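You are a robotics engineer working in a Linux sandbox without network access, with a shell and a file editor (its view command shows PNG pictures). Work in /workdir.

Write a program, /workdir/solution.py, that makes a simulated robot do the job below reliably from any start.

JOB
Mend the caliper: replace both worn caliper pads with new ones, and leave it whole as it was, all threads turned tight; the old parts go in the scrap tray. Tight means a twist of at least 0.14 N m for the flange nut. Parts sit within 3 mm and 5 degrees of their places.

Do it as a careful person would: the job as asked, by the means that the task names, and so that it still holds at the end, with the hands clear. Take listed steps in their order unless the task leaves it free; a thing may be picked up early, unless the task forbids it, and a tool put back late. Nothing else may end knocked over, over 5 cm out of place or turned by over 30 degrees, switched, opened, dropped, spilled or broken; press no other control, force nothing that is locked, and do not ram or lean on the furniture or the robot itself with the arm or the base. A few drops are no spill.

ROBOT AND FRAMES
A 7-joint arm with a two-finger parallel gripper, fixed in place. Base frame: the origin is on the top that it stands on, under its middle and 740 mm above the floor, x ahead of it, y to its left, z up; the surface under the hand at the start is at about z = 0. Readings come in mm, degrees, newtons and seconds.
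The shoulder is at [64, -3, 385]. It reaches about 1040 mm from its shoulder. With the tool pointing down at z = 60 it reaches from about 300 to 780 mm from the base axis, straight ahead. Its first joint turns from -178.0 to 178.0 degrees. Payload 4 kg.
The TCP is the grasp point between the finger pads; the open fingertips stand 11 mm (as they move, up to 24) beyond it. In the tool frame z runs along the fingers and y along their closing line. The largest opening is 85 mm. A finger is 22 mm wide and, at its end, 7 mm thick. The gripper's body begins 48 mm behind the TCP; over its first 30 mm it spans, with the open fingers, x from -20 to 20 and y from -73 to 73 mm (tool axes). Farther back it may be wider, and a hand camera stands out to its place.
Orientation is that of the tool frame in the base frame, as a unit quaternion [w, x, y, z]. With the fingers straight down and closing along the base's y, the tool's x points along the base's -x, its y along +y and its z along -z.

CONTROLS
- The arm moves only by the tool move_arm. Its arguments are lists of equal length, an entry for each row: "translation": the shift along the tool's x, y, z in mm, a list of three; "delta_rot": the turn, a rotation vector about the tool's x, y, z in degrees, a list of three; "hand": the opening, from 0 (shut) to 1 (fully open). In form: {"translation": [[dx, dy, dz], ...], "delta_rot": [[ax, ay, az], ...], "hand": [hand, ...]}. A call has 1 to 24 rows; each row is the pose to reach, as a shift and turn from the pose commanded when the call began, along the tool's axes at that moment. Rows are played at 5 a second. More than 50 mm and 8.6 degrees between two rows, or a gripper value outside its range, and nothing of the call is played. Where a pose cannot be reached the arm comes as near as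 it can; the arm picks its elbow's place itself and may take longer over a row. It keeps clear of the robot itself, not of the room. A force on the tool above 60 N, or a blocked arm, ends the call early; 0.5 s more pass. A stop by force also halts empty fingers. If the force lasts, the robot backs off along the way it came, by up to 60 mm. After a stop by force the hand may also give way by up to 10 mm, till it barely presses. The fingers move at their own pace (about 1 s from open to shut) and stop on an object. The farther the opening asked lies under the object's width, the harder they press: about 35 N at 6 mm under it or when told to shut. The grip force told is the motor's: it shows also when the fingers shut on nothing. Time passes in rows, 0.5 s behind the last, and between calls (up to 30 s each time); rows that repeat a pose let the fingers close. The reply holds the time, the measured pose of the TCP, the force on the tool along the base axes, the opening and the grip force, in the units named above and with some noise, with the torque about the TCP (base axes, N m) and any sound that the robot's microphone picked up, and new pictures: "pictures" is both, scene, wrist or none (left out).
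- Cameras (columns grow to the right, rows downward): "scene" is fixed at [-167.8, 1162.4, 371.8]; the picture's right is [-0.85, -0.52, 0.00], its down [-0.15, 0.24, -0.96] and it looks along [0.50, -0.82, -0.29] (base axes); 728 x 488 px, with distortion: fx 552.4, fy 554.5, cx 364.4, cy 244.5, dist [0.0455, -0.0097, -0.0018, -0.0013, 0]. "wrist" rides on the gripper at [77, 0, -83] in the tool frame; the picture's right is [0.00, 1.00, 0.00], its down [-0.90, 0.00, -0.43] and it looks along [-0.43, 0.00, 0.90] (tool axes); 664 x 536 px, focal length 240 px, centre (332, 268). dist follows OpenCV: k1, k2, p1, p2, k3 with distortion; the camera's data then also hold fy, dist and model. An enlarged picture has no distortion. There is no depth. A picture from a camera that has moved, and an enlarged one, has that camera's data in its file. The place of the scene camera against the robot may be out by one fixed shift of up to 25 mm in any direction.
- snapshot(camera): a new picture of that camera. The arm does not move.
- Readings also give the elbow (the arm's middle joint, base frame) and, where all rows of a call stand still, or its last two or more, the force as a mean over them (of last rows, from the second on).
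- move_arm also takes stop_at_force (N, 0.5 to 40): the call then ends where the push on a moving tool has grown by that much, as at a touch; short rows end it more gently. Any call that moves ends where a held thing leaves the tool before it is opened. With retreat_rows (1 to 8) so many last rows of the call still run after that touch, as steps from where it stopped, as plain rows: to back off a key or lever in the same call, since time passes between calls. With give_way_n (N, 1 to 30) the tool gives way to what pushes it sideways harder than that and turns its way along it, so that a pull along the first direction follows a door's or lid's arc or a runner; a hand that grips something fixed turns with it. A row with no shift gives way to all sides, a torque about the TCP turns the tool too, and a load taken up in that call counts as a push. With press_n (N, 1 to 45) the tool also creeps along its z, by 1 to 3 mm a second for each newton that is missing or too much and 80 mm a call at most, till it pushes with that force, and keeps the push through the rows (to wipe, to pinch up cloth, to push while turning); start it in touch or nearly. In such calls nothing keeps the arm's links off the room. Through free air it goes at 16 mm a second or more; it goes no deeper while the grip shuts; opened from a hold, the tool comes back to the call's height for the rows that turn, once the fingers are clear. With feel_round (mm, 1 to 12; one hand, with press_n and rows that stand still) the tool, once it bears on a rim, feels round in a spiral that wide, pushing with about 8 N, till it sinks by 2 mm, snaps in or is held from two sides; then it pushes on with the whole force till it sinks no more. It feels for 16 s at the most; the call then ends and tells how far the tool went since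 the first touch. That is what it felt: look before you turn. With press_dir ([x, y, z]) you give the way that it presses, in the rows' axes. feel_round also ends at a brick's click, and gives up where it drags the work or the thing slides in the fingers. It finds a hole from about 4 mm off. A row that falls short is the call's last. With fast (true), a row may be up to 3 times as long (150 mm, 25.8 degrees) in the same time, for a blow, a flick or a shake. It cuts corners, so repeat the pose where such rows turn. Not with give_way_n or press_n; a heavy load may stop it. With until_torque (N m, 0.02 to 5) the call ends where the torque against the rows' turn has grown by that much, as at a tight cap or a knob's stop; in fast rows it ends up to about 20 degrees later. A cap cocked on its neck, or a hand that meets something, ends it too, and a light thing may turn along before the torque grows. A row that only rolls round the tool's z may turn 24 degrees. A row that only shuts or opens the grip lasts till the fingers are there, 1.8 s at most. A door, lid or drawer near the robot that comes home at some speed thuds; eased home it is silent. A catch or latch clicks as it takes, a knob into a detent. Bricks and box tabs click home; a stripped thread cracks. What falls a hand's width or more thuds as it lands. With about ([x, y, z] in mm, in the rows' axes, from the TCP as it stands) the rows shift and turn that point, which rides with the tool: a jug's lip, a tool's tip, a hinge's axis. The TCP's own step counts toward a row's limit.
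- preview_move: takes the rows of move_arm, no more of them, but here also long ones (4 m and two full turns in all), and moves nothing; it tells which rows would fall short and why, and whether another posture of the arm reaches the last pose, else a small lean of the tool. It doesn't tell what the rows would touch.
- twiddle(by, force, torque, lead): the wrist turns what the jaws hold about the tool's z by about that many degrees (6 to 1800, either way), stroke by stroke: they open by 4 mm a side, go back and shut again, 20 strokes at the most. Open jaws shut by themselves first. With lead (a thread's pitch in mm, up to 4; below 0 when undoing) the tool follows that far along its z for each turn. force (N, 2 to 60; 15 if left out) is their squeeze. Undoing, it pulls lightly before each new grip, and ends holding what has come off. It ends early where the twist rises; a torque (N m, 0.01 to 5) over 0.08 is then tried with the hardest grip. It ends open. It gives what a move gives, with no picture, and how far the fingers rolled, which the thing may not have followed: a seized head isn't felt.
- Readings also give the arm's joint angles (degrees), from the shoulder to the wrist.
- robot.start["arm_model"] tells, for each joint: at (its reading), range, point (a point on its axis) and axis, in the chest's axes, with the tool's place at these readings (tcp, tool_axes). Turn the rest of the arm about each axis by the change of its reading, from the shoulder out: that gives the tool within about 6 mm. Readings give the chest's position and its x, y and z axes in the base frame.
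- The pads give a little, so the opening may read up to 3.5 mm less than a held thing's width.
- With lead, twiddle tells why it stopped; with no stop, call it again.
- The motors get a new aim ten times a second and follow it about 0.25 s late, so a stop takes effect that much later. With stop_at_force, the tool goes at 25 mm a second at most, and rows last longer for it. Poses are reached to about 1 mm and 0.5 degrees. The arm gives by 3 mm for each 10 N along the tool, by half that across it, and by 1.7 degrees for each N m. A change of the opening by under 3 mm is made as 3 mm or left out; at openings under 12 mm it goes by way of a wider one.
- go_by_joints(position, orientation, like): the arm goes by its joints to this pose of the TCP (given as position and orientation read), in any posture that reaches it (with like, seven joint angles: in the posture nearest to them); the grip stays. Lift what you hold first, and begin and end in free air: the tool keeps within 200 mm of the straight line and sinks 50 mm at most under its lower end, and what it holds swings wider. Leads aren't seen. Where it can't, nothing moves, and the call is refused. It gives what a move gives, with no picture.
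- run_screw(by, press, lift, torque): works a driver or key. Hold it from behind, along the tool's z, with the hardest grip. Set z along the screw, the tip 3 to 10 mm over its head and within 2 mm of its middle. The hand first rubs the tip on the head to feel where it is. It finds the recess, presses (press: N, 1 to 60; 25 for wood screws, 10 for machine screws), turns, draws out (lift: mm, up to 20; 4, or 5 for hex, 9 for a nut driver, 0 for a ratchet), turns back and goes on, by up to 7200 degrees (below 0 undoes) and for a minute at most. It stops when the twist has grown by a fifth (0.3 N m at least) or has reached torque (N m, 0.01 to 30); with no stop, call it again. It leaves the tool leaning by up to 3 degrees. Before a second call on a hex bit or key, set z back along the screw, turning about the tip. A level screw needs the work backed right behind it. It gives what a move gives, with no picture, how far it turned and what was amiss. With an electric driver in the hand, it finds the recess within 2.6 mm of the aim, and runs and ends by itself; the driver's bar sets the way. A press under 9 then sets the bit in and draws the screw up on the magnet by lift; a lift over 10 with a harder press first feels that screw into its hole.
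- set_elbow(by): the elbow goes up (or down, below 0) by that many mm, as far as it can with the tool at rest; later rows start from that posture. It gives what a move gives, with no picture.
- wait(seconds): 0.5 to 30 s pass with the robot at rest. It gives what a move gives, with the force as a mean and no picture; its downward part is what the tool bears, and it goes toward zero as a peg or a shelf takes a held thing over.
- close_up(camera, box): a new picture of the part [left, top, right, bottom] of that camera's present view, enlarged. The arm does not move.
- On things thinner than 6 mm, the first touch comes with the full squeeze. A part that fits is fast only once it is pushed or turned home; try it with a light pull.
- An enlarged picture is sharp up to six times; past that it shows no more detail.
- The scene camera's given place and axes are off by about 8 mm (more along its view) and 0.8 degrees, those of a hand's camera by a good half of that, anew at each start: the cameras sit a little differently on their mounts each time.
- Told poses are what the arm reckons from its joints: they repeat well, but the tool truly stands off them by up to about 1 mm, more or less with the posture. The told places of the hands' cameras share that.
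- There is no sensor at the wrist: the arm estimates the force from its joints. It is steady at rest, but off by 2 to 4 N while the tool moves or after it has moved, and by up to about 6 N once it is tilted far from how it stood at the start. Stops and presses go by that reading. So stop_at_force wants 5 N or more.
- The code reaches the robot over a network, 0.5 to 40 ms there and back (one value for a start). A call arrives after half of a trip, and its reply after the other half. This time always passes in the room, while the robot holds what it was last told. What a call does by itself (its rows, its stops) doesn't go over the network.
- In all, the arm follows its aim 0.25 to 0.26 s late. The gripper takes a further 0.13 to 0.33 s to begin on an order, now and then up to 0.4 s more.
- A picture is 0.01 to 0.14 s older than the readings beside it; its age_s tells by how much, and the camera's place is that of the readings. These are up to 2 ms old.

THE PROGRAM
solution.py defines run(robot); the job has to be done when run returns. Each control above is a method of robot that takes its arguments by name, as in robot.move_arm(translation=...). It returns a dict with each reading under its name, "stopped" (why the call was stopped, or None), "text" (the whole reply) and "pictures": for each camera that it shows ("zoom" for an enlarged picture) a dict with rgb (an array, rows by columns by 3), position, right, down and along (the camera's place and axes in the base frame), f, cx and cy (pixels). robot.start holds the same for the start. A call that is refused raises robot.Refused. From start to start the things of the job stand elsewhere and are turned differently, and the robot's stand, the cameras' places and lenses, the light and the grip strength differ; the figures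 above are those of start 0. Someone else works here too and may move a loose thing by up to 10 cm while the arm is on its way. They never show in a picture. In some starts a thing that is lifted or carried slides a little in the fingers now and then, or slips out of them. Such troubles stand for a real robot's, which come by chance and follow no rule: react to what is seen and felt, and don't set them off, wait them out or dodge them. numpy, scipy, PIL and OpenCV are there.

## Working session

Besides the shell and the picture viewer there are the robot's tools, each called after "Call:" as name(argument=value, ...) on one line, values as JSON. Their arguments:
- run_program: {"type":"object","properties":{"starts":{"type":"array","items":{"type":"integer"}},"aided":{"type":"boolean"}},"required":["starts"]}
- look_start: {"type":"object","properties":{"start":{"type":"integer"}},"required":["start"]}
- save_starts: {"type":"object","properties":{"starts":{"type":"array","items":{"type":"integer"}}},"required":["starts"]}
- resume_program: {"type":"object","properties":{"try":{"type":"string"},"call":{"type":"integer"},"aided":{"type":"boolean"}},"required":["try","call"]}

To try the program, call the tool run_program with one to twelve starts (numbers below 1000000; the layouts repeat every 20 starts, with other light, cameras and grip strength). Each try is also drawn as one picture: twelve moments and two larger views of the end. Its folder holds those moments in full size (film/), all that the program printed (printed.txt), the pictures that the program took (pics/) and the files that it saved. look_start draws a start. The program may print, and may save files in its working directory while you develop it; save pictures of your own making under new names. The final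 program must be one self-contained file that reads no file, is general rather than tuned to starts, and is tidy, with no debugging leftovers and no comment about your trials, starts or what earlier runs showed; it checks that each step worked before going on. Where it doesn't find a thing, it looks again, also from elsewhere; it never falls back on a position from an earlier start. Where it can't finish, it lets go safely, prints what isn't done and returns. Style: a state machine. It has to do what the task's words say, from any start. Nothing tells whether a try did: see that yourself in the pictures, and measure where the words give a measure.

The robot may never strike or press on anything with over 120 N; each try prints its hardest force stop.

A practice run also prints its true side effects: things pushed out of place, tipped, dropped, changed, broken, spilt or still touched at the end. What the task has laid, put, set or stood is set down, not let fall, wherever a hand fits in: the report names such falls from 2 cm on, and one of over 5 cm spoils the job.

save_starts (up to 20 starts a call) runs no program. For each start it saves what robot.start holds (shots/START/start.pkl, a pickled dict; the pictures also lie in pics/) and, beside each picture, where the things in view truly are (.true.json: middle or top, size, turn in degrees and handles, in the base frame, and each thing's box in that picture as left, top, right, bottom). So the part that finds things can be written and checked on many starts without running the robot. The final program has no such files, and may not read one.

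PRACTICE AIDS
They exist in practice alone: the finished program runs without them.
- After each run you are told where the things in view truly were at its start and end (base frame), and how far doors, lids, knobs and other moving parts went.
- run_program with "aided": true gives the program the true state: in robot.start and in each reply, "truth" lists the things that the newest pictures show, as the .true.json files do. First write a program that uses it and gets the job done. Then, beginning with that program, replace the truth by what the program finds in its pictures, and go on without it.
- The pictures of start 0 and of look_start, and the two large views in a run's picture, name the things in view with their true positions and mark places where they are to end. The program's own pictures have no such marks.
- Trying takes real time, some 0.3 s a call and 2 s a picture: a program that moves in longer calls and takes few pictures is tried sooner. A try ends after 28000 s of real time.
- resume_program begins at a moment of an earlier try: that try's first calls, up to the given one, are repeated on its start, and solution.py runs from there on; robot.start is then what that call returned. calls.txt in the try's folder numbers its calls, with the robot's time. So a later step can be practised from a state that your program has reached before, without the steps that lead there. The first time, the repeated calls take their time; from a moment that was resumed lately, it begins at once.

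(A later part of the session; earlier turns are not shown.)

```bash
cd /workdir; cat > dev/base.py <<'EOF'
import numpy as np, pickle, time
from scipy.spatial.transform import Rotation as Rot

def qmat(q):
    return Rot.from_quat([q[1], q[2], q[3], q[0]]).as_matrix()
DOWN = np.diag([-1., 1, -1])
def tool(a):
    return Rot.from_euler('z', a[0], degrees=True).as_matrix() @ DOWN @ Rot.from_euler('YX', [a[1], a[2]], degrees=True).as_matrix()

class Arm:
    def __init__(s, robot):
        s.r = robot; s.last = robot.start
        s.hand = s.last['finger_gap']
        s.sync()
    def measured(s):
        p = np.array(s.last['position'], float); R = qmat(s.last['orientation'])
        a = Rot.from_matrix(R @ DOWN).as_euler('ZYX', degrees=True)
        j = s.last['joint angles']; guess = j[6] - 180 + np.degrees(np.arctan2(p[1], p[0]-60))
        return p, np.array([a[0] + 360 * round((guess - a[0]) / 360), a[1], -a[2]])
    def sync(s):
        s.p, s.a = s.measured(); s.n = 0
    def show(s, tag=''):
        l = s.last
        print(tag, 't', l['clock'], 'p', l['position'], 'a', np.round(s.measured()[1],1).tolist(), 'F', l['wrist_force'], 'Tz', l['ft_torque'][2], 'gap', l['finger_gap'], 'gf', l['gripper_force'], (l['stopped'] or '')[:90], *[x for x in l['text'].split('\n') if x.split(':')[0] not in KNOWN and not x.startswith('stopped')])
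    def rows(s, rows, **kw):
        R = tool(s.a)
        s.last = s.r.move_arm(translation=[list(R.T @ (p - s.p)) for p, a, h in rows], delta_rot=[list(Rot.from_matrix(R.T @ tool(a)).as_rotvec(degrees=True)) for p, a, h in rows], hand=[min(1, h / 85) for p, a, h in rows], **kw)
        s.hand = rows[-1][2]
        if s.last['stopped'] or 'press_n' in kw or 'give_way_n' in kw: s.sync()
        else:
            moved = np.linalg.norm(rows[-1][0]-s.p) > 15
            s.p, s.a = np.array(rows[-1][0], float), np.array(rows[-1][1], float)
            if moved and 'stop_at_force' not in kw:
                s.n += 1; k = max(1/(s.n+0.3), 0.25); p, a = s.measured()
                s.p = s.p + k*(p-s.p); s.a = s.a + k*(a-s.a)
        if s.last['stopped'] and 'stop_at_force' not in kw or 'sound' in s.last['text']: s.show('!!')
        return s.last
    def goto(s, p=None, a=None, hand=None, step=40., astep=8., hold=0, **kw):
        p = s.p if p is None else np.array(p, float); a = s.a if a is None else np.array((list(a) + [0, 0])[:3], float)
        h = s.hand if hand is None else hand
        n = max(1, int(np.ceil(max(np.linalg.norm(p - s.p) / step, np.linalg.norm(a - s.a) / astep))))
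        rows = [(s.p + (p - s.p) * (i + 1) / n, s.a + (a - s.a) * (i + 1) / n, h) for i in range(n)]
        rows += [rows[-1]] * hold
        for i in range(0, len(rows), 24):
            if s.rows(rows[i:i + 24], **kw)['stopped']: break
        return s.last
KNOWN = {'clock','position','orientation','wrist_force','mean force','ft_torque','finger_gap','gripper_force','joint angles','elbow','chest position','chest axes',"joints allow a turn about the tool's z of",'stopped'}
def things(reply, name):
    return [(t.get('centre', t.get('top')), t.get('yaw'), t.get('tilt')) for t in reply.get('truth', []) if t['name'] == name]
EOF
cat > dev/e7.py <<'EOF'
import cv2
class Lost(Exception): pass
def run(robot):
    log=[]
    try: job(robot, log)
    except Lost as e:
        print('LOST', e)
    pickle.dump(log, open('log.pkl','wb'))
def job(robot, log):
    a = Arm(robot); t0=time.time()
    C = np.array(things(robot.start,'scrap')[0][0]) - [0,250,16]
    V = lambda *v: C + np.array(v, float)
    known={}
    def rec(z, tag, cam):
        pic=dict(z['pictures'][cam]); pic['rgb']=cv2.imencode('.png',pic['rgb'])[1].tobytes()
        log.append(dict(tag=tag, pic=pic, truth=z['truth'], reply={k:v for k,v in a.last.items() if k not in('pictures','truth')}))
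        return z
    def snap(tag):
        return rec(robot.snapshot(camera='wrist'), tag, 'wrist')
    def look(tag, c, size):
        R=qmat(a.last['orientation']); P=np.array(a.last['position'])
        pts=np.array([[i,j,k] for i in(-1,1) for j in(-1,1) for k in(-1,1)])*np.array(size)/2+c
        q=(pts-P)@R-[77,0,-83]; q=q@np.array([[0,1,0],[-.9027,0,-.4304],[-.4304,0,.9027]]).T
        uv=q[:,:2]/q[:,2:]*239.7+[332,268]
        lo=np.clip(uv.min(0),0,[664,536]); hi=np.clip(uv.max(0),0,[664,536])
        w=min(664,max(hi[0]-lo[0],(hi[1]-lo[1])*664/536,111)); h=w*536/664
        m=np.clip((lo+hi)/2,[w/2,h/2],[664-w/2,536-h/2])
        return rec(robot.close_up(camera='wrist', box=[int(m[0]-w/2),int(m[1]-h/2),int(m[0]+w/2),int(m[1]+h/2)]), tag, 'zoom')
    def find(tag, name, c, size, ang, height, ahead=55, hand=None):
        c=np.array(c,float)
        a.goto(c*[1,1,0]+[0,0,max(height,a.p[2])]-ahead*tool(ang)[:,0], ang, hand=hand)
        a.goto(c*[1,1,0]+[0,0,height]-ahead*tool(ang)[:,0], hold=1)
        z=look(tag,c,size); t=things(z,name)
        if not t or min(np.linalg.norm(np.array(x[0])-c) for x in t)>8:
            print('MOVED?', tag, c, t); t=things(snap(tag+'_wide'),name); print('  now', t)
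        if not t: raise Lost(tag)
        t=min(t,key=lambda x:np.linalg.norm(np.array(x[0])-c))
        return np.array(t[0]), t[1], t[2]
    def held(tag, name, off, size):
        P=np.array(a.last['position']); R=qmat(a.last['orientation'])
        z=look(tag, P+R@off, size); t=things(z,name)
        if t:
            t=min(t,key=lambda x:np.linalg.norm(np.array(x[0])-P))
            d=R.T@(t[0]-P); print(tag,'t',a.last['clock'],'in hand',np.round(d,1),'tilt',t[2],'gap',a.last['finger_gap'])
        if not t or a.last['gripper_force']<5 or a.last['finger_gap']<2:
            a.show(tag); a.goto(a.p+[0,0,60]); print([(x['name'],x.get('centre'),x.get('yaw'),x.get('tilt')) for x in snap(tag+'_lost')['truth'] if x['name']==name])
            rec(robot.close_up(camera='scene',box=[100,180,520,460]),'scene_lost','zoom')
            raise Lost(tag)
        return d
    a.goto(V(60,0,380),[0],hold=1); snap('survey')
    for yaw,gap,h in ((0,85,200),(-90,50,230),(-180,20,200),(-270,85,230)):
        a.goto(V(0,0,h)-45*tool([yaw,0,0])[:,0],[yaw],hand=gap,astep=8,hold=1); look('cal',V(0,0,60),(140,220,110))
        look('fingers',a.p+[0,0,-5],(30,gap+30,50) if yaw%180==0 else (gap+30,30,50))
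    parks=[V(112,-150,0),V(112,-100,0)]
    for k,sy in enumerate((-70,70)):
        find('nut_on','flange nut',V(0,sy,104),(40,40,20),[-240],165,ahead=0,hand=28)
        a.goto(V(0,sy,126), step=10, hold=1)
        for i in range(6):
            a.last = robot.twiddle(by=-1800, lead=-1.5, force=30); a.sync(); a.show('tw')
            if a.last['gripper_force']>3: break
        a.hand=0
        a.goto(V(0,sy,165), step=15); held('nut_up','flange nut',[0,0,22],(36,36,24))
        a.goto(parks[k]+[0,0,165], [-90]); a.goto(parks[k]+[0,0,55]); held('nut_low','flange nut',[0,0,22],(36,36,24))
        a.goto(parks[k]+[0,0,30], step=3, stop_at_force=6); a.show('touch')
        a.goto(hand=30); a.goto(parks[k]+[0,0,165])
    find('ret_on','pad retainer',V(0,0,92),(40,180,20),[-90],200,ahead=20,hand=31)
    a.goto(V(0,29,140)); a.goto(V(0,29,114.5), step=8, hold=1, stop_at_force=10)
    a.goto(hand=0); a.goto(V(0,29,160), step=5, stop_at_force=15); held('ret_up','pad retainer',[-29,0,22],(40,180,24))
    a.goto(V(120,50,160)); a.goto(V(120,50,62)); held('ret_low','pad retainer',[-29,0,22],(40,180,24))
    a.goto(V(120,50,30), step=3, stop_at_force=6); a.show('touch')
    a.goto(hand=35); a.goto(V(120,50,190))
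    for k,sx in enumerate((-20.5,20.5)):
        T,ty,_=find('tray','scrap',V(0,250,16),(200,210,30),[-90],260,ahead=130,hand=42)
        ang=[0,-42,0]; R=tool(ang)
        tcp = V(sx+2.5,0,96.5) - 23*R[:,2]
        a.goto(tcp+[0,0,70], ang, hand=42); look('worn_in',V(0,0,90),(60,130,40))
        a.goto(tcp+[0,0,20]); a.goto(tcp, step=5, hold=1, stop_at_force=8); 
        a.goto(hand=0); a.goto(tcp+[0,0,85], step=5, stop_at_force=15); held('worn_up','worn caliper pad',[15,0,41],(20,120,76))
        ang=[-90,27,0]; R=tool(ang)
        tcp = T+[0,22 if k==0 else -45,17]-23*R[:,2]
        a.goto(tcp+[0,0,150], ang); a.goto(tcp+[0,0,35]);  held('worn_low','worn caliper pad',[15,0,41],(120,76,30))
        a.goto(tcp-[0,0,12], step=3, stop_at_force=7); a.show('down')
        a.goto(hand=45); a.goto(a.p+[0,0,150]); print(things(look('worn_tray',T,(180,190,30)),'worn caliper pad'))
    for k,(sx,dx,y0) in enumerate(((-39.5,-20.5,-90),(35.5,20.5,-270))):
        a.goto(V(0,0,200)-45*tool([-90,0,0])[:,0],[-90],hand=20,hold=1); look('cal_open',V(0,0,60),(140,220,110))
        P,py,_=find('new_rack','new caliper pad',V(sx,-230,45),(40,130,76),[y0],170,ahead=40,hand=20)
        y=y0+py+90; P=P+5.5*np.array([np.sin(np.radians(py)),-np.cos(np.radians(py)),0]); P[2]=0
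        a.goto(P+[0,0,110],[y]); a.goto(P+[0,0,85],step=6,hold=1,stop_at_force=10)
        a.goto(hand=0); a.goto(P+[0,0,110],step=5); a.goto(P+[0,0,190]); held('new_up','new caliper pad',[0,0,40],(26,120,76))
        a.goto(V(dx,0,190),[-90]); a.goto(V(dx,0,168),hold=1); d=held('new_over','new caliper pad',[0,0,40],(26,120,76))
        a.goto(V(dx,-d[0],104),step=3,stop_at_force=8); a.show('insert')
        a.goto(hand=16); a.goto(V(dx,0,190)); print(things(look('new_in',V(0,0,90),(60,130,40)),'new caliper pad'))
    P,py,_=find('ret_board','pad retainer',V(120,21,19),(50,190,20),[-90],150,ahead=20,hand=34)
    P=P*[1,1,0]-29*np.array([np.cos(np.radians(py)),np.sin(np.radians(py)),0])
    a.goto(P+[0,0,70],[py]); a.goto(P+[0,0,41.5], step=8, hold=1, stop_at_force=10); a.goto(hand=0)
    a.goto(P+[0,0,160]); held('ret_up2','pad retainer',[-29,0,22],(40,180,24))
    a.goto(V(0,29,160),[-90]); a.goto(V(0,29,150), hold=1); d=held('ret_over','pad retainer',[-29,0,22],(40,180,24))
    a.goto(V(0,-d[0],108), step=3, stop_at_force=7); a.show('seat')
    a.goto(hand=30); a.goto(V(0,29,200)); print(things(look('ret_seated',V(0,0,92),(40,180,30)),'pad retainer'))
    for k,sy in enumerate((-70,70)):
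        P,py,_=find('nut_board','flange nut',parks[k]+[0,0,18],(44,44,20),[-90],130,ahead=60,hand=30)
        P[2]=0; y=(py+30+120)%60-120
        a.goto(P+[0,0,70],[y]); a.goto(P+[0,0,38.5], step=8, hold=1, stop_at_force=10); a.goto(hand=0)
        a.goto(P+[0,0,165]); held('nut_up2','flange nut',[0,0,22],(36,36,24))
        a.goto(V(0,sy,165),[-90]); a.goto(V(0,sy,149),hold=1); d=held('nut_over','flange nut',[0,0,22],(36,36,24))
        a.goto(V(0,sy,126), step=1.5, stop_at_force=6); a.show('on stud')
        for i in range(6):
            a.last = robot.twiddle(by=1800, lead=1.5, force=30, torque=0.3); a.sync(); a.show('tw'); a.hand=a.last['finger_gap']
            if a.last['stopped']: break
        a.goto(V(0,sy,165)); print(things(look('nut_tight',V(0,sy,104),(40,40,20)),'flange nut'))
    a.goto(V(60,0,300),[0],hand=85); snap('end')
    print('real', time.time()-t0)
EOF
cat dev/base.py dev/e7.py > solution.py; python3 -m py_compile solution.py
```

```text
(no output)
```

Call:
run_program(starts=[1,2,3,4,5,6,7,8], aided=true)

```text
start 1: the program crashed; ended at 13 s after 14 calls; force stops 0; side effects: none; picture: runs/008_start1/film.png
truly, at the start (base frame, mm): pad retainer middle [275.0, 430.0, 92.0], turned -90.0 degrees; new caliper pad middle [235.0, 200.0, 45.0], turned -90.0 degrees; new caliper pad middle [310.0, 200.0, 45.0], turned -90.0 degrees; flange nut middle [275.0, 500.0, 104.0], turned -90.0 degrees; flange nut middle [275.0, 360.0, 104.0], turned -90.0 degrees; worn caliper pad middle [256.0, 430.0, 73.0], turned -90.0 degrees; worn caliper pad middle [294.0, 430.0, 73.0], turned 90.0 degrees; scrap top [275.0, 680.0, 16.0], turned -90.0 degrees; brake caliper middle [275.0, 430.0, 63.0], turned -90.0 degrees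; caliper board middle [305.0, 430.0, 13.0], turned -90.0 degrees; scrap tray middle [275.0, 680.0, 27.0], turned -90.0 degrees
truly, at the end (base frame, mm): pad retainer middle [275.0, 430.0, 92.0], turned -90.0 degrees; new caliper pad middle [235.0, 200.0, 45.0], turned -90.0 degrees; new caliper pad middle [310.0, 200.0, 45.0], turned -90.0 degrees; flange nut middle [275.0, 500.0, 104.0], turned -90.0 degrees; flange nut middle [275.0, 360.0, 104.0], turned -90.0 degrees; worn caliper pad middle [256.0, 430.0, 73.0], turned -90.0 degrees; worn caliper pad middle [294.0, 430.0, 73.0], turned 90.0 degrees; scrap top [275.0, 680.0, 16.0], turned -90.0 degrees; brake caliper middle [275.0, 430.0, 63.0], turned -90.0 degrees; caliper board middle [305.0, 430.0, 13.0], turned -90.0 degrees; scrap tray middle [275.0, 680.0, 27.0], turned -90.0 degrees; caliper leaflet middle [568.0, 365.0, 133.0], turned -90.0 degrees
Traceback (most recent call last):
  File "solution.py", line 54, in run
    try: job(robot, log)
         ~~~^^^^^^^^^^^^
  File "solution.py", line 105, in job
    find('nut_on','flange nut',V(0,sy,104),(40,40,20),[-240],165,ahead=0,hand=28)
    ~~~~^^^^^^^^^^^^^^^^^^^^^^^^^^^^^^^^^^^^^^^^^^^^^^^^^^^^^^^^^^^^^^^^^^^^^^^^^
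  File "solution.py", line 80, in find
    a.goto(c*[1,1,0]+[0,0,max(height,a.p[2])]-ahead*tool(ang)[:,0], ang, hand=hand)
                                                    ~~~~^^^^^
  File "solution.py", line 8, in tool
    return Rot.from_euler('z', a[0], degrees=True).as_matrix() @ DOWN @ Rot.from_euler('YX', [a[1], a[2]], degrees=True).as_matrix()
                                                                                              ~^^^
IndexError: list index out of range

start 2: the program crashed; ended at 13 s after 14 calls; force stops 0; side effects: none; picture: runs/008_start2/film.png
truly, at the start (base frame, mm): pad retainer middle [275.0, 430.0, 92.0], turned -90.0 degrees; new caliper pad middle [236.0, 200.0, 45.0], turned -90.0 degrees; new caliper pad middle [311.0, 200.0, 45.0], turned -90.0 degrees; flange nut middle [275.0, 500.0, 104.0], turned -90.0 degrees; flange nut middle [275.0, 360.0, 104.0], turned -90.0 degrees; worn caliper pad middle [256.0, 430.0, 73.0], turned -90.0 degrees; worn caliper pad middle [294.0, 430.0, 73.0], turned 90.0 degrees; scrap top [275.0, 680.0, 16.0], turned -90.0 degrees; brake caliper middle [275.0, 430.0, 63.0], turned -90.0 degrees; caliper board middle [305.0, 430.0, 13.0], turned -90.0 degrees; caliper leaflet middle [580.0, 430.0, 133.0], turned -90.0 degrees
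truly, at the end (base frame, mm): pad retainer middle [275.0, 430.0, 92.0], turned -90.0 degrees; new caliper pad middle [236.0, 200.0, 45.0], turned -90.0 degrees; new caliper pad middle [311.0, 200.0, 45.0], turned -90.0 degrees; flange nut middle [275.0, 500.0, 104.0], turned -90.0 degrees; flange nut middle [275.0, 360.0, 104.0], turned -90.0 degrees; worn caliper pad middle [256.0, 430.0, 73.0], turned -90.0 degrees; worn caliper pad middle [294.0, 430.0, 73.0], turned 90.0 degrees; scrap top [275.0, 680.0, 16.0], turned -90.0 degrees; brake caliper middle [275.0, 430.0, 63.0], turned -90.0 degrees; caliper board middle [305.0, 430.0, 13.0], turned -90.0 degrees; scrap tray middle [275.0, 680.0, 27.0], turned -90.0 degrees; caliper leaflet middle [580.0, 430.0, 133.0], turned -90.0 degrees
Traceback (most recent call last):
  File "solution.py", line 54, in run
    try: job(robot, log)
         ~~~^^^^^^^^^^^^
  File "solution.py", line 105, in job
    find('nut_on','flange nut',V(0,sy,104),(40,40,20),[-240],165,ahead=0,hand=28)
    ~~~~^^^^^^^^^^^^^^^^^^^^^^^^^^^^^^^^^^^^^^^^^^^^^^^^^^^^^^^^^^^^^^^^^^^^^^^^^
  File "solution.py", line 80, in find
    a.goto(c*[1,1,0]+[0,0,max(height,a.p[2])]-ahead*tool(ang)[:,0], ang, hand=hand)
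                                                    ~~~~^^^^^
  File "solution.py", line 8, in tool
    return Rot.from_euler('z', a[0], degrees=True).as_matrix() @ DOWN @ Rot.from_euler('YX', [a[1], a[2]], degrees=True).as_matrix()
                                                                                              ~^^^
IndexError: list index out of range

start 3: the program crashed; ended at 14 s after 14 calls; force stops 0; side effects: none; picture: runs/008_start3/film.png
truly, at the start (base frame, mm): pad retainer middle [225.0, 480.0, 92.0], turned -90.0 degrees; new caliper pad middle [186.0, 250.0, 45.0], turned -90.0 degrees; new caliper pad middle [261.0, 250.0, 45.0], turned -90.0 degrees; flange nut middle [225.0, 550.0, 104.0], turned -90.0 degrees; flange nut middle [225.0, 410.0, 104.0], turned -90.0 degrees; worn caliper pad middle [206.0, 480.0, 73.0], turned -90.0 degrees; worn caliper pad middle [244.0, 480.0, 73.0], turned 90.0 degrees; scrap top [225.0, 730.0, 16.0], turned -90.0 degrees; caliper leaflet middle [520.0, 525.0, 133.0], turned -93.0 degrees; blue shorts middle [245.0, -24.0, 33.0], its own corners (two of the hem, then the upper outer ends) [[237.0, -76.0, 1.0], [354.0, -71.0, 1.0], [368.0, 37.0, 3.0], [219.0, 64.0, 3.0]], the middle of its top edge [324.0, -8.0, 1.0], 18% lying open
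truly, at the end (base frame, mm): pad retainer middle [225.0, 480.0, 92.0], turned -90.0 degrees; new caliper pad middle [186.0, 250.0, 45.0], turned -90.0 degrees; new caliper pad middle [261.0, 250.0, 45.0], turned -90.0 degrees; flange nut middle [225.0, 550.0, 104.0], turned -90.0 degrees; flange nut middle [225.0, 410.0, 104.0], turned -90.0 degrees; worn caliper pad middle [206.0, 480.0, 73.0], turned -90.0 degrees; worn caliper pad middle [244.0, 480.0, 73.0], turned 90.0 degrees; scrap top [225.0, 730.0, 16.0], turned -90.0 degrees; brake caliper middle [225.0, 480.0, 63.0], turned -90.0 degrees; caliper board middle [255.0, 480.0, 13.0], turned -90.0 degrees; scrap tray middle [225.0, 730.0, 27.0], turned -90.0 degrees; caliper leaflet middle [520.0, 525.0, 133.0], turned -93.0 degrees
Traceback (most recent call last):
  File "solution.py", line 54, in run
    try: job(robot, log)
         ~~~^^^^^^^^^^^^
  File "solution.py", line 105, in job
    find('nut_on','flange nut',V(0,sy,104),(40,40,20),[-240],165,ahead=0,hand=28)
    ~~~~^^^^^^^^^^^^^^^^^^^^^^^^^^^^^^^^^^^^^^^^^^^^^^^^^^^^^^^^^^^^^^^^^^^^^^^^^
  File "solution.py", line 80, in find
    a.goto(c*[1,1,0]+[0,0,max(height,a.p[2])]-ahead*tool(ang)[:,0], ang, hand=hand)
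                                                    ~~~~^^^^^
  File "solution.py", line 8, in tool
    return Rot.from_euler('z', a[0], degrees=True).as_matrix() @ DOWN @ Rot.from_euler('YX', [a[1], a[2]], degrees=True).as_matrix()
                                                                                              ~^^^
IndexError: list index out of range

start 4: the program crashed; ended at 13 s after 14 calls; force stops 0; side effects: none; picture: runs/008_start4/film.png
truly, at the start (base frame, mm): pad retainer middle [225.0, 530.0, 92.0], turned -90.0 degrees; new caliper pad middle [185.0, 300.0, 45.0], turned -90.0 degrees; new caliper pad middle [260.0, 300.0, 45.0], turned -90.0 degrees; flange nut middle [225.0, 600.0, 104.0], turned -90.0 degrees; flange nut middle [225.0, 460.0, 104.0], turned -90.0 degrees; worn caliper pad middle [206.0, 530.0, 73.0], turned -90.0 degrees; worn caliper pad middle [244.0, 530.0, 73.0], turned 90.0 degrees; scrap top [225.0, 780.0, 16.0], turned -90.0 degrees; brake caliper middle [225.0, 530.0, 63.0], turned -90.0 degrees; caliper board middle [255.0, 530.0, 13.0], turned -90.0 degrees; caliper leaflet middle [529.0, 534.0, 133.0], turned -89.0 degrees
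truly, at the end (base frame, mm): pad retainer middle [225.0, 530.0, 92.0], turned -90.0 degrees; new caliper pad middle [185.0, 300.0, 45.0], turned -90.0 degrees; new caliper pad middle [260.0, 300.0, 45.0], turned -90.0 degrees; flange nut middle [225.0, 600.0, 104.0], turned -90.0 degrees; flange nut middle [225.0, 460.0, 104.0], turned -90.0 degrees; worn caliper pad middle [206.0, 530.0, 73.0], turned -90.0 degrees; worn caliper pad middle [244.0, 530.0, 73.0], turned 90.0 degrees; scrap top [225.0, 780.0, 16.0], turned -90.0 degrees; brake caliper middle [225.0, 530.0, 63.0], turned -90.0 degrees; caliper board middle [255.0, 530.0, 13.0], turned -90.0 degrees; scrap tray middle [225.0, 780.0, 27.0], turned -90.0 degrees; caliper leaflet middle [529.0, 534.0, 133.0], turned -89.0 degrees
Traceback (most recent call last):
  File "solution.py", line 54, in run
    try: job(robot, log)
         ~~~^^^^^^^^^^^^
  File "solution.py", line 105, in job
    find('nut_on','flange nut',V(0,sy,104),(40,40,20),[-240],165,ahead=0,hand=28)
    ~~~~^^^^^^^^^^^^^^^^^^^^^^^^^^^^^^^^^^^^^^^^^^^^^^^^^^^^^^^^^^^^^^^^^^^^^^^^^
  File "solution.py", line 80, in find
    a.goto(c*[1,1,0]+[0,0,max(height,a.p[2])]-ahead*tool(ang)[:,0], ang, hand=hand)
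                                                    ~~~~^^^^^
  File "solution.py", line 8, in tool
    return Rot.from_euler('z', a[0], degrees=True).as_matrix() @ DOWN @ Rot.from_euler('YX', [a[1], a[2]], degrees=True).as_matrix()
                                                                                              ~^^^
IndexError: list index out of range

start 5: the program crashed; ended at 14 s after 14 calls; force stops 0; side effects: none; picture: runs/008_start5/film.png
truly, at the start (base frame, mm): pad retainer middle [275.0, 430.0, 92.0], turned -90.0 degrees; new caliper pad middle [236.0, 200.0, 45.0], turned -90.0 degrees; new caliper pad middle [311.0, 200.0, 45.0], turned -90.0 degrees; flange nut middle [275.0, 500.0, 104.0], turned -90.0 degrees; flange nut middle [275.0, 360.0, 104.0], turned -90.0 degrees; worn caliper pad middle [256.0, 430.0, 73.0], turned -90.0 degrees; worn caliper pad middle [294.0, 430.0, 73.0], turned 90.0 degrees; scrap top [275.0, 680.0, 16.0], turned -90.0 degrees; brake caliper middle [275.0, 430.0, 63.0], turned -90.0 degrees; caliper board middle [305.0, 430.0, 13.0], turned -90.0 degrees
truly, at the end (base frame, mm): pad retainer middle [275.0, 430.0, 92.0], turned -90.0 degrees; new caliper pad middle [236.0, 200.0, 45.0], turned -90.0 degrees; new caliper pad middle [311.0, 200.0, 45.0], turned -90.0 degrees; flange nut middle [275.0, 500.0, 104.0], turned -90.0 degrees; flange nut middle [275.0, 360.0, 104.0], turned -90.0 degrees; worn caliper pad middle [256.0, 430.0, 73.0], turned -90.0 degrees; worn caliper pad middle [294.0, 430.0, 73.0], turned 90.0 degrees; scrap top [275.0, 680.0, 16.0], turned -90.0 degrees; brake caliper middle [275.0, 430.0, 63.0], turned -90.0 degrees; caliper board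 middle [305.0, 430.0, 13.0], turned -90.0 degrees; scrap tray middle [275.0, 680.0, 27.0], turned -90.0 degrees; caliper leaflet middle [566.0, 360.0, 133.0], turned -92.0 degrees
Traceback (most recent call last):
  File "solution.py", line 54, in run
    try: job(robot, log)
         ~~~^^^^^^^^^^^^
  File "solution.py", line 105, in job
    find('nut_on','flange nut',V(0,sy,104),(40,40,20),[-240],165,ahead=0,hand=28)
    ~~~~^^^^^^^^^^^^^^^^^^^^^^^^^^^^^^^^^^^^^^^^^^^^^^^^^^^^^^^^^^^^^^^^^^^^^^^^^
  File "solution.py", line 80, in find
    a.goto(c*[1,1,0]+[0,0,max(height,a.p[2])]-ahead*tool(ang)[:,0], ang, hand=hand)
                                                    ~~~~^^^^^
  File "solution.py", line 8, in tool
    return Rot.from_euler('z', a[0], degrees=True).as_matrix() @ DOWN @ Rot.from_euler('YX', [a[1], a[2]], degrees=True).as_matrix()
                                                                                              ~^^^
IndexError: list index out of range

start 6: the program crashed; ended at 13 s after 14 calls; force stops 0; side effects: none; picture: runs/008_start6/film.png
truly, at the start (base frame, mm): pad retainer middle [225.0, 480.0, 92.0], turned -90.0 degrees; new caliper pad middle [186.0, 250.0, 45.0], turned -90.0 degrees; new caliper pad middle [261.0, 250.0, 45.0], turned -90.0 degrees; flange nut middle [225.0, 550.0, 104.0], turned -90.0 degrees; flange nut middle [225.0, 410.0, 104.0], turned -90.0 degrees; worn caliper pad middle [206.0, 480.0, 73.0], turned -90.0 degrees; worn caliper pad middle [244.0, 480.0, 73.0], turned 90.0 degrees; scrap top [225.0, 730.0, 16.0], turned -90.0 degrees; brake caliper middle [225.0, 480.0, 63.0], turned -90.0 degrees; caliper board middle [255.0, 480.0, 13.0], turned -90.0 degrees
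truly, at the end (base frame, mm): pad retainer middle [225.0, 480.0, 92.0], turned -90.0 degrees; new caliper pad middle [186.0, 250.0, 45.0], turned -90.0 degrees; new caliper pad middle [261.0, 250.0, 45.0], turned -90.0 degrees; flange nut middle [225.0, 550.0, 104.0], turned -90.0 degrees; flange nut middle [225.0, 410.0, 104.0], turned -90.0 degrees; worn caliper pad middle [206.0, 480.0, 73.0], turned -90.0 degrees; worn caliper pad middle [244.0, 480.0, 73.0], turned 90.0 degrees; scrap top [225.0, 730.0, 16.0], turned -90.0 degrees; brake caliper middle [225.0, 480.0, 63.0], turned -90.0 degrees; caliper board middle [255.0, 480.0, 13.0], turned -90.0 degrees; scrap tray middle [225.0, 730.0, 27.0], turned -90.0 degrees; caliper leaflet middle [518.0, 496.0, 133.0], turned -87.0 degrees
Traceback (most recent call last):
  File "solution.py", line 54, in run
    try: job(robot, log)
         ~~~^^^^^^^^^^^^
  File "solution.py", line 105, in job
    find('nut_on','flange nut',V(0,sy,104),(40,40,20),[-240],165,ahead=0,hand=28)
    ~~~~^^^^^^^^^^^^^^^^^^^^^^^^^^^^^^^^^^^^^^^^^^^^^^^^^^^^^^^^^^^^^^^^^^^^^^^^^
  File "solution.py", line 80, in find
    a.goto(c*[1,1,0]+[0,0,max(height,a.p[2])]-ahead*tool(ang)[:,0], ang, hand=hand)
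                                                    ~~~~^^^^^
  File "solution.py", line 8, in tool
    return Rot.from_euler('z', a[0], degrees=True).as_matrix() @ DOWN @ Rot.from_euler('YX', [a[1], a[2]], degrees=True).as_matrix()
                                                                                              ~^^^
IndexError: list index out of range

start 7: the program crashed; ended at 13 s after 14 calls; force stops 0; side effects: none; picture: runs/008_start7/film.png
truly, at the start (base frame, mm): pad retainer middle [275.0, 480.0, 92.0], turned -90.0 degrees; new caliper pad middle [235.0, 250.0, 45.0], turned -90.0 degrees; new caliper pad middle [310.0, 250.0, 45.0], turned -90.0 degrees; flange nut middle [275.0, 550.0, 104.0], turned -90.0 degrees; flange nut middle [275.0, 410.0, 104.0], turned -90.0 degrees; worn caliper pad middle [256.0, 480.0, 73.0], turned -90.0 degrees; worn caliper pad middle [294.0, 480.0, 73.0], turned 90.0 degrees; scrap top [275.0, 730.0, 16.0], turned -90.0 degrees; brake caliper middle [275.0, 480.0, 63.0], turned -90.0 degrees; caliper board middle [305.0, 480.0, 13.0], turned -90.0 degrees
truly, at the end (base frame, mm): pad retainer middle [275.0, 480.0, 92.0], turned -90.0 degrees; new caliper pad middle [235.0, 250.0, 45.0], turned -90.0 degrees; new caliper pad middle [310.0, 250.0, 45.0], turned -90.0 degrees; flange nut middle [275.0, 550.0, 104.0], turned -90.0 degrees; flange nut middle [275.0, 410.0, 104.0], turned -90.0 degrees; worn caliper pad middle [256.0, 480.0, 73.0], turned -90.0 degrees; worn caliper pad middle [294.0, 480.0, 73.0], turned 90.0 degrees; scrap top [275.0, 730.0, 16.0], turned -90.0 degrees; brake caliper middle [275.0, 480.0, 63.0], turned -90.0 degrees; caliper board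 middle [305.0, 480.0, 13.0], turned -90.0 degrees; scrap tray middle [275.0, 730.0, 27.0], turned -90.0 degrees; caliper leaflet middle [570.0, 447.0, 133.0], turned -88.0 degrees
Traceback (most recent call last):
  File "solution.py", line 54, in run
    try: job(robot, log)
         ~~~^^^^^^^^^^^^
  File "solution.py", line 105, in job
    find('nut_on','flange nut',V(0,sy,104),(40,40,20),[-240],165,ahead=0,hand=28)
    ~~~~^^^^^^^^^^^^^^^^^^^^^^^^^^^^^^^^^^^^^^^^^^^^^^^^^^^^^^^^^^^^^^^^^^^^^^^^^
  File "solution.py", line 80, in find
    a.goto(c*[1,1,0]+[0,0,max(height,a.p[2])]-ahead*tool(ang)[:,0], ang, hand=hand)
                                                    ~~~~^^^^^
  File "solution.py", line 8, in tool
    return Rot.from_euler('z', a[0], degrees=True).as_matrix() @ DOWN @ Rot.from_euler('YX', [a[1], a[2]], degrees=True).as_matrix()
                                                                                              ~^^^
IndexError: list index out of range

start 8: the program crashed; ended at 15 s after 14 calls; force stops 0; side effects: none; picture: runs/008_start8/film.png
truly, at the start (base frame, mm): pad retainer middle [275.0, 530.0, 92.0], turned -90.0 degrees; new caliper pad middle [235.0, 300.0, 45.0], turned -90.0 degrees; new caliper pad middle [310.0, 300.0, 45.0], turned -90.0 degrees; flange nut middle [275.0, 600.0, 104.0], turned -90.0 degrees; flange nut middle [275.0, 460.0, 104.0], turned -90.0 degrees; worn caliper pad middle [256.0, 530.0, 73.0], turned -90.0 degrees; worn caliper pad middle [294.0, 530.0, 73.0], turned 90.0 degrees; scrap top [275.0, 780.0, 16.0], turned -90.0 degrees
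truly, at the end (base frame, mm): pad retainer middle [275.0, 530.0, 92.0], turned -90.0 degrees; new caliper pad middle [235.0, 300.0, 45.0], turned -90.0 degrees; new caliper pad middle [310.0, 300.0, 45.0], turned -90.0 degrees; flange nut middle [275.0, 600.0, 104.0], turned -90.0 degrees; flange nut middle [275.0, 460.0, 104.0], turned -90.0 degrees; worn caliper pad middle [256.0, 530.0, 73.0], turned -90.0 degrees; worn caliper pad middle [294.0, 530.0, 73.0], turned 90.0 degrees; scrap top [275.0, 780.0, 16.0], turned -90.0 degrees; brake caliper middle [275.0, 530.0, 63.0], turned -90.0 degrees; caliper board middle [305.0, 530.0, 13.0], turned -90.0 degrees; scrap tray middle [275.0, 780.0, 27.0], turned -90.0 degrees; caliper leaflet middle [579.0, 530.0, 133.0], turned -90.0 degrees
Traceback (most recent call last):
  File "solution.py", line 54, in run
    try: job(robot, log)
         ~~~^^^^^^^^^^^^
  File "solution.py", line 105, in job
    find('nut_on','flange nut',V(0,sy,104),(40,40,20),[-240],165,ahead=0,hand=28)
    ~~~~^^^^^^^^^^^^^^^^^^^^^^^^^^^^^^^^^^^^^^^^^^^^^^^^^^^^^^^^^^^^^^^^^^^^^^^^^
  File "solution.py", line 80, in find
    a.goto(c*[1,1,0]+[0,0,max(height,a.p[2])]-ahead*tool(ang)[:,0], ang, hand=hand)
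                                                    ~~~~^^^^^
  File "solution.py", line 8, in tool
    return Rot.from_euler('z', a[0], degrees=True).as_matrix() @ DOWN @ Rot.from_euler('YX', [a[1], a[2]], degrees=True).as_matrix()
                                                                                              ~^^^
IndexError: list index out of range
```

```bash
cd /workdir; ls runs; grep -H -E 'MOVED|LOST|!!|now|real' runs/008*/printed.txt | cut -c1-300
```

```text
002_start0
003_start0
004_start0
005_start0
005_start4
006_start0
007_start0
008_start1
008_start2
008_start3
008_start4
008_start5
008_start6
008_start7
008_start8
```

```bash
cd /workdir; sed -i 's/^def tool(a):/def tool(a):\n    a = list(a) + [0, 0]/' dev/base.py; python3 - <<'EOF'
s=open('dev/e7.py').read()
s=s.replace("""    pickle.dump(log""","""    except Exception:
        import traceback; print(traceback.format_exc()[-600:])
    pickle.dump(log""")
s=s.replace("print('real', time.time()-t0)","print('real', time.time()-t0)\n").replace("    pickle.dump(log, open('log.pkl','wb'))","    pickle.dump(log, open('log.pkl','wb')); print('.'*1500)")
open('dev/e7.py','w').write(s)
EOF
cat dev/base.py dev/e7.py > solution.py
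cat > /tmp/dry.py <<'EOF'
import runpy, numpy as np, pickle, json
from scipy.spatial.transform import Rotation as Rot
class R:
    def __init__(s):
        s.start=pickle.load(open('/workdir/shots/0/start.pkl','rb')); s.p=np.array(s.start['position']); s.R=Rot.from_quat([0,1,0,0]); s.yaw=0
        s.truth=json.load(open('/workdir/shots/0/pics/000_wrist.true.json'))['things']; s.start['truth']=s.truth; s.n=0
    def rep(s):
        d=dict(s.start); q=s.R.as_quat(); d.update(position=list(s.p),orientation=[q[3],*q[:3]],gripper_force=30,finger_gap=17); d['pictures']=dict(d['pictures'],zoom=d['pictures']['wrist']); s.n+=1; return d
    def move_arm(s,translation,delta_rot,hand,**k):
        assert len(hand)<=24
        t=np.vstack([[0,0,0],translation]); assert np.linalg.norm(np.diff(t,axis=0),axis=1).max()<=50
        r=Rot.from_rotvec(np.vstack([[0,0,0],delta_rot]),degrees=True); assert np.degrees((r[:-1].inv()*r[1:]).magnitude()).max()<=8.6
        s.p=s.p+s.R.apply(translation[-1]); s.R=s.R*Rot.from_rotvec(delta_rot[-1],degrees=True); return s.rep()
    def __getattr__(s,k): return lambda **kw: s.rep()
r=R(); runpy.run_path('/workdir/solution.py')['run'](r); print(r.n)
EOF
cd /tmp && python3 dry.py | grep -v '^\.\.\.' | tail -4 | cut -c1-200
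```

```text
tw t 0.0 p [np.float64(275.0), np.float64(550.0), np.float64(126.0)] a [-90.0, 0.0, -0.0] F [0.0, 0.0, 0.0] Tz 0.0 gap 17 gf 30 
[([275.0, 550.0, 104.0], -90.0, 0), ([275.0, 410.0, 104.0], -90.0, 0)]
real 0.7941467761993408
190
```

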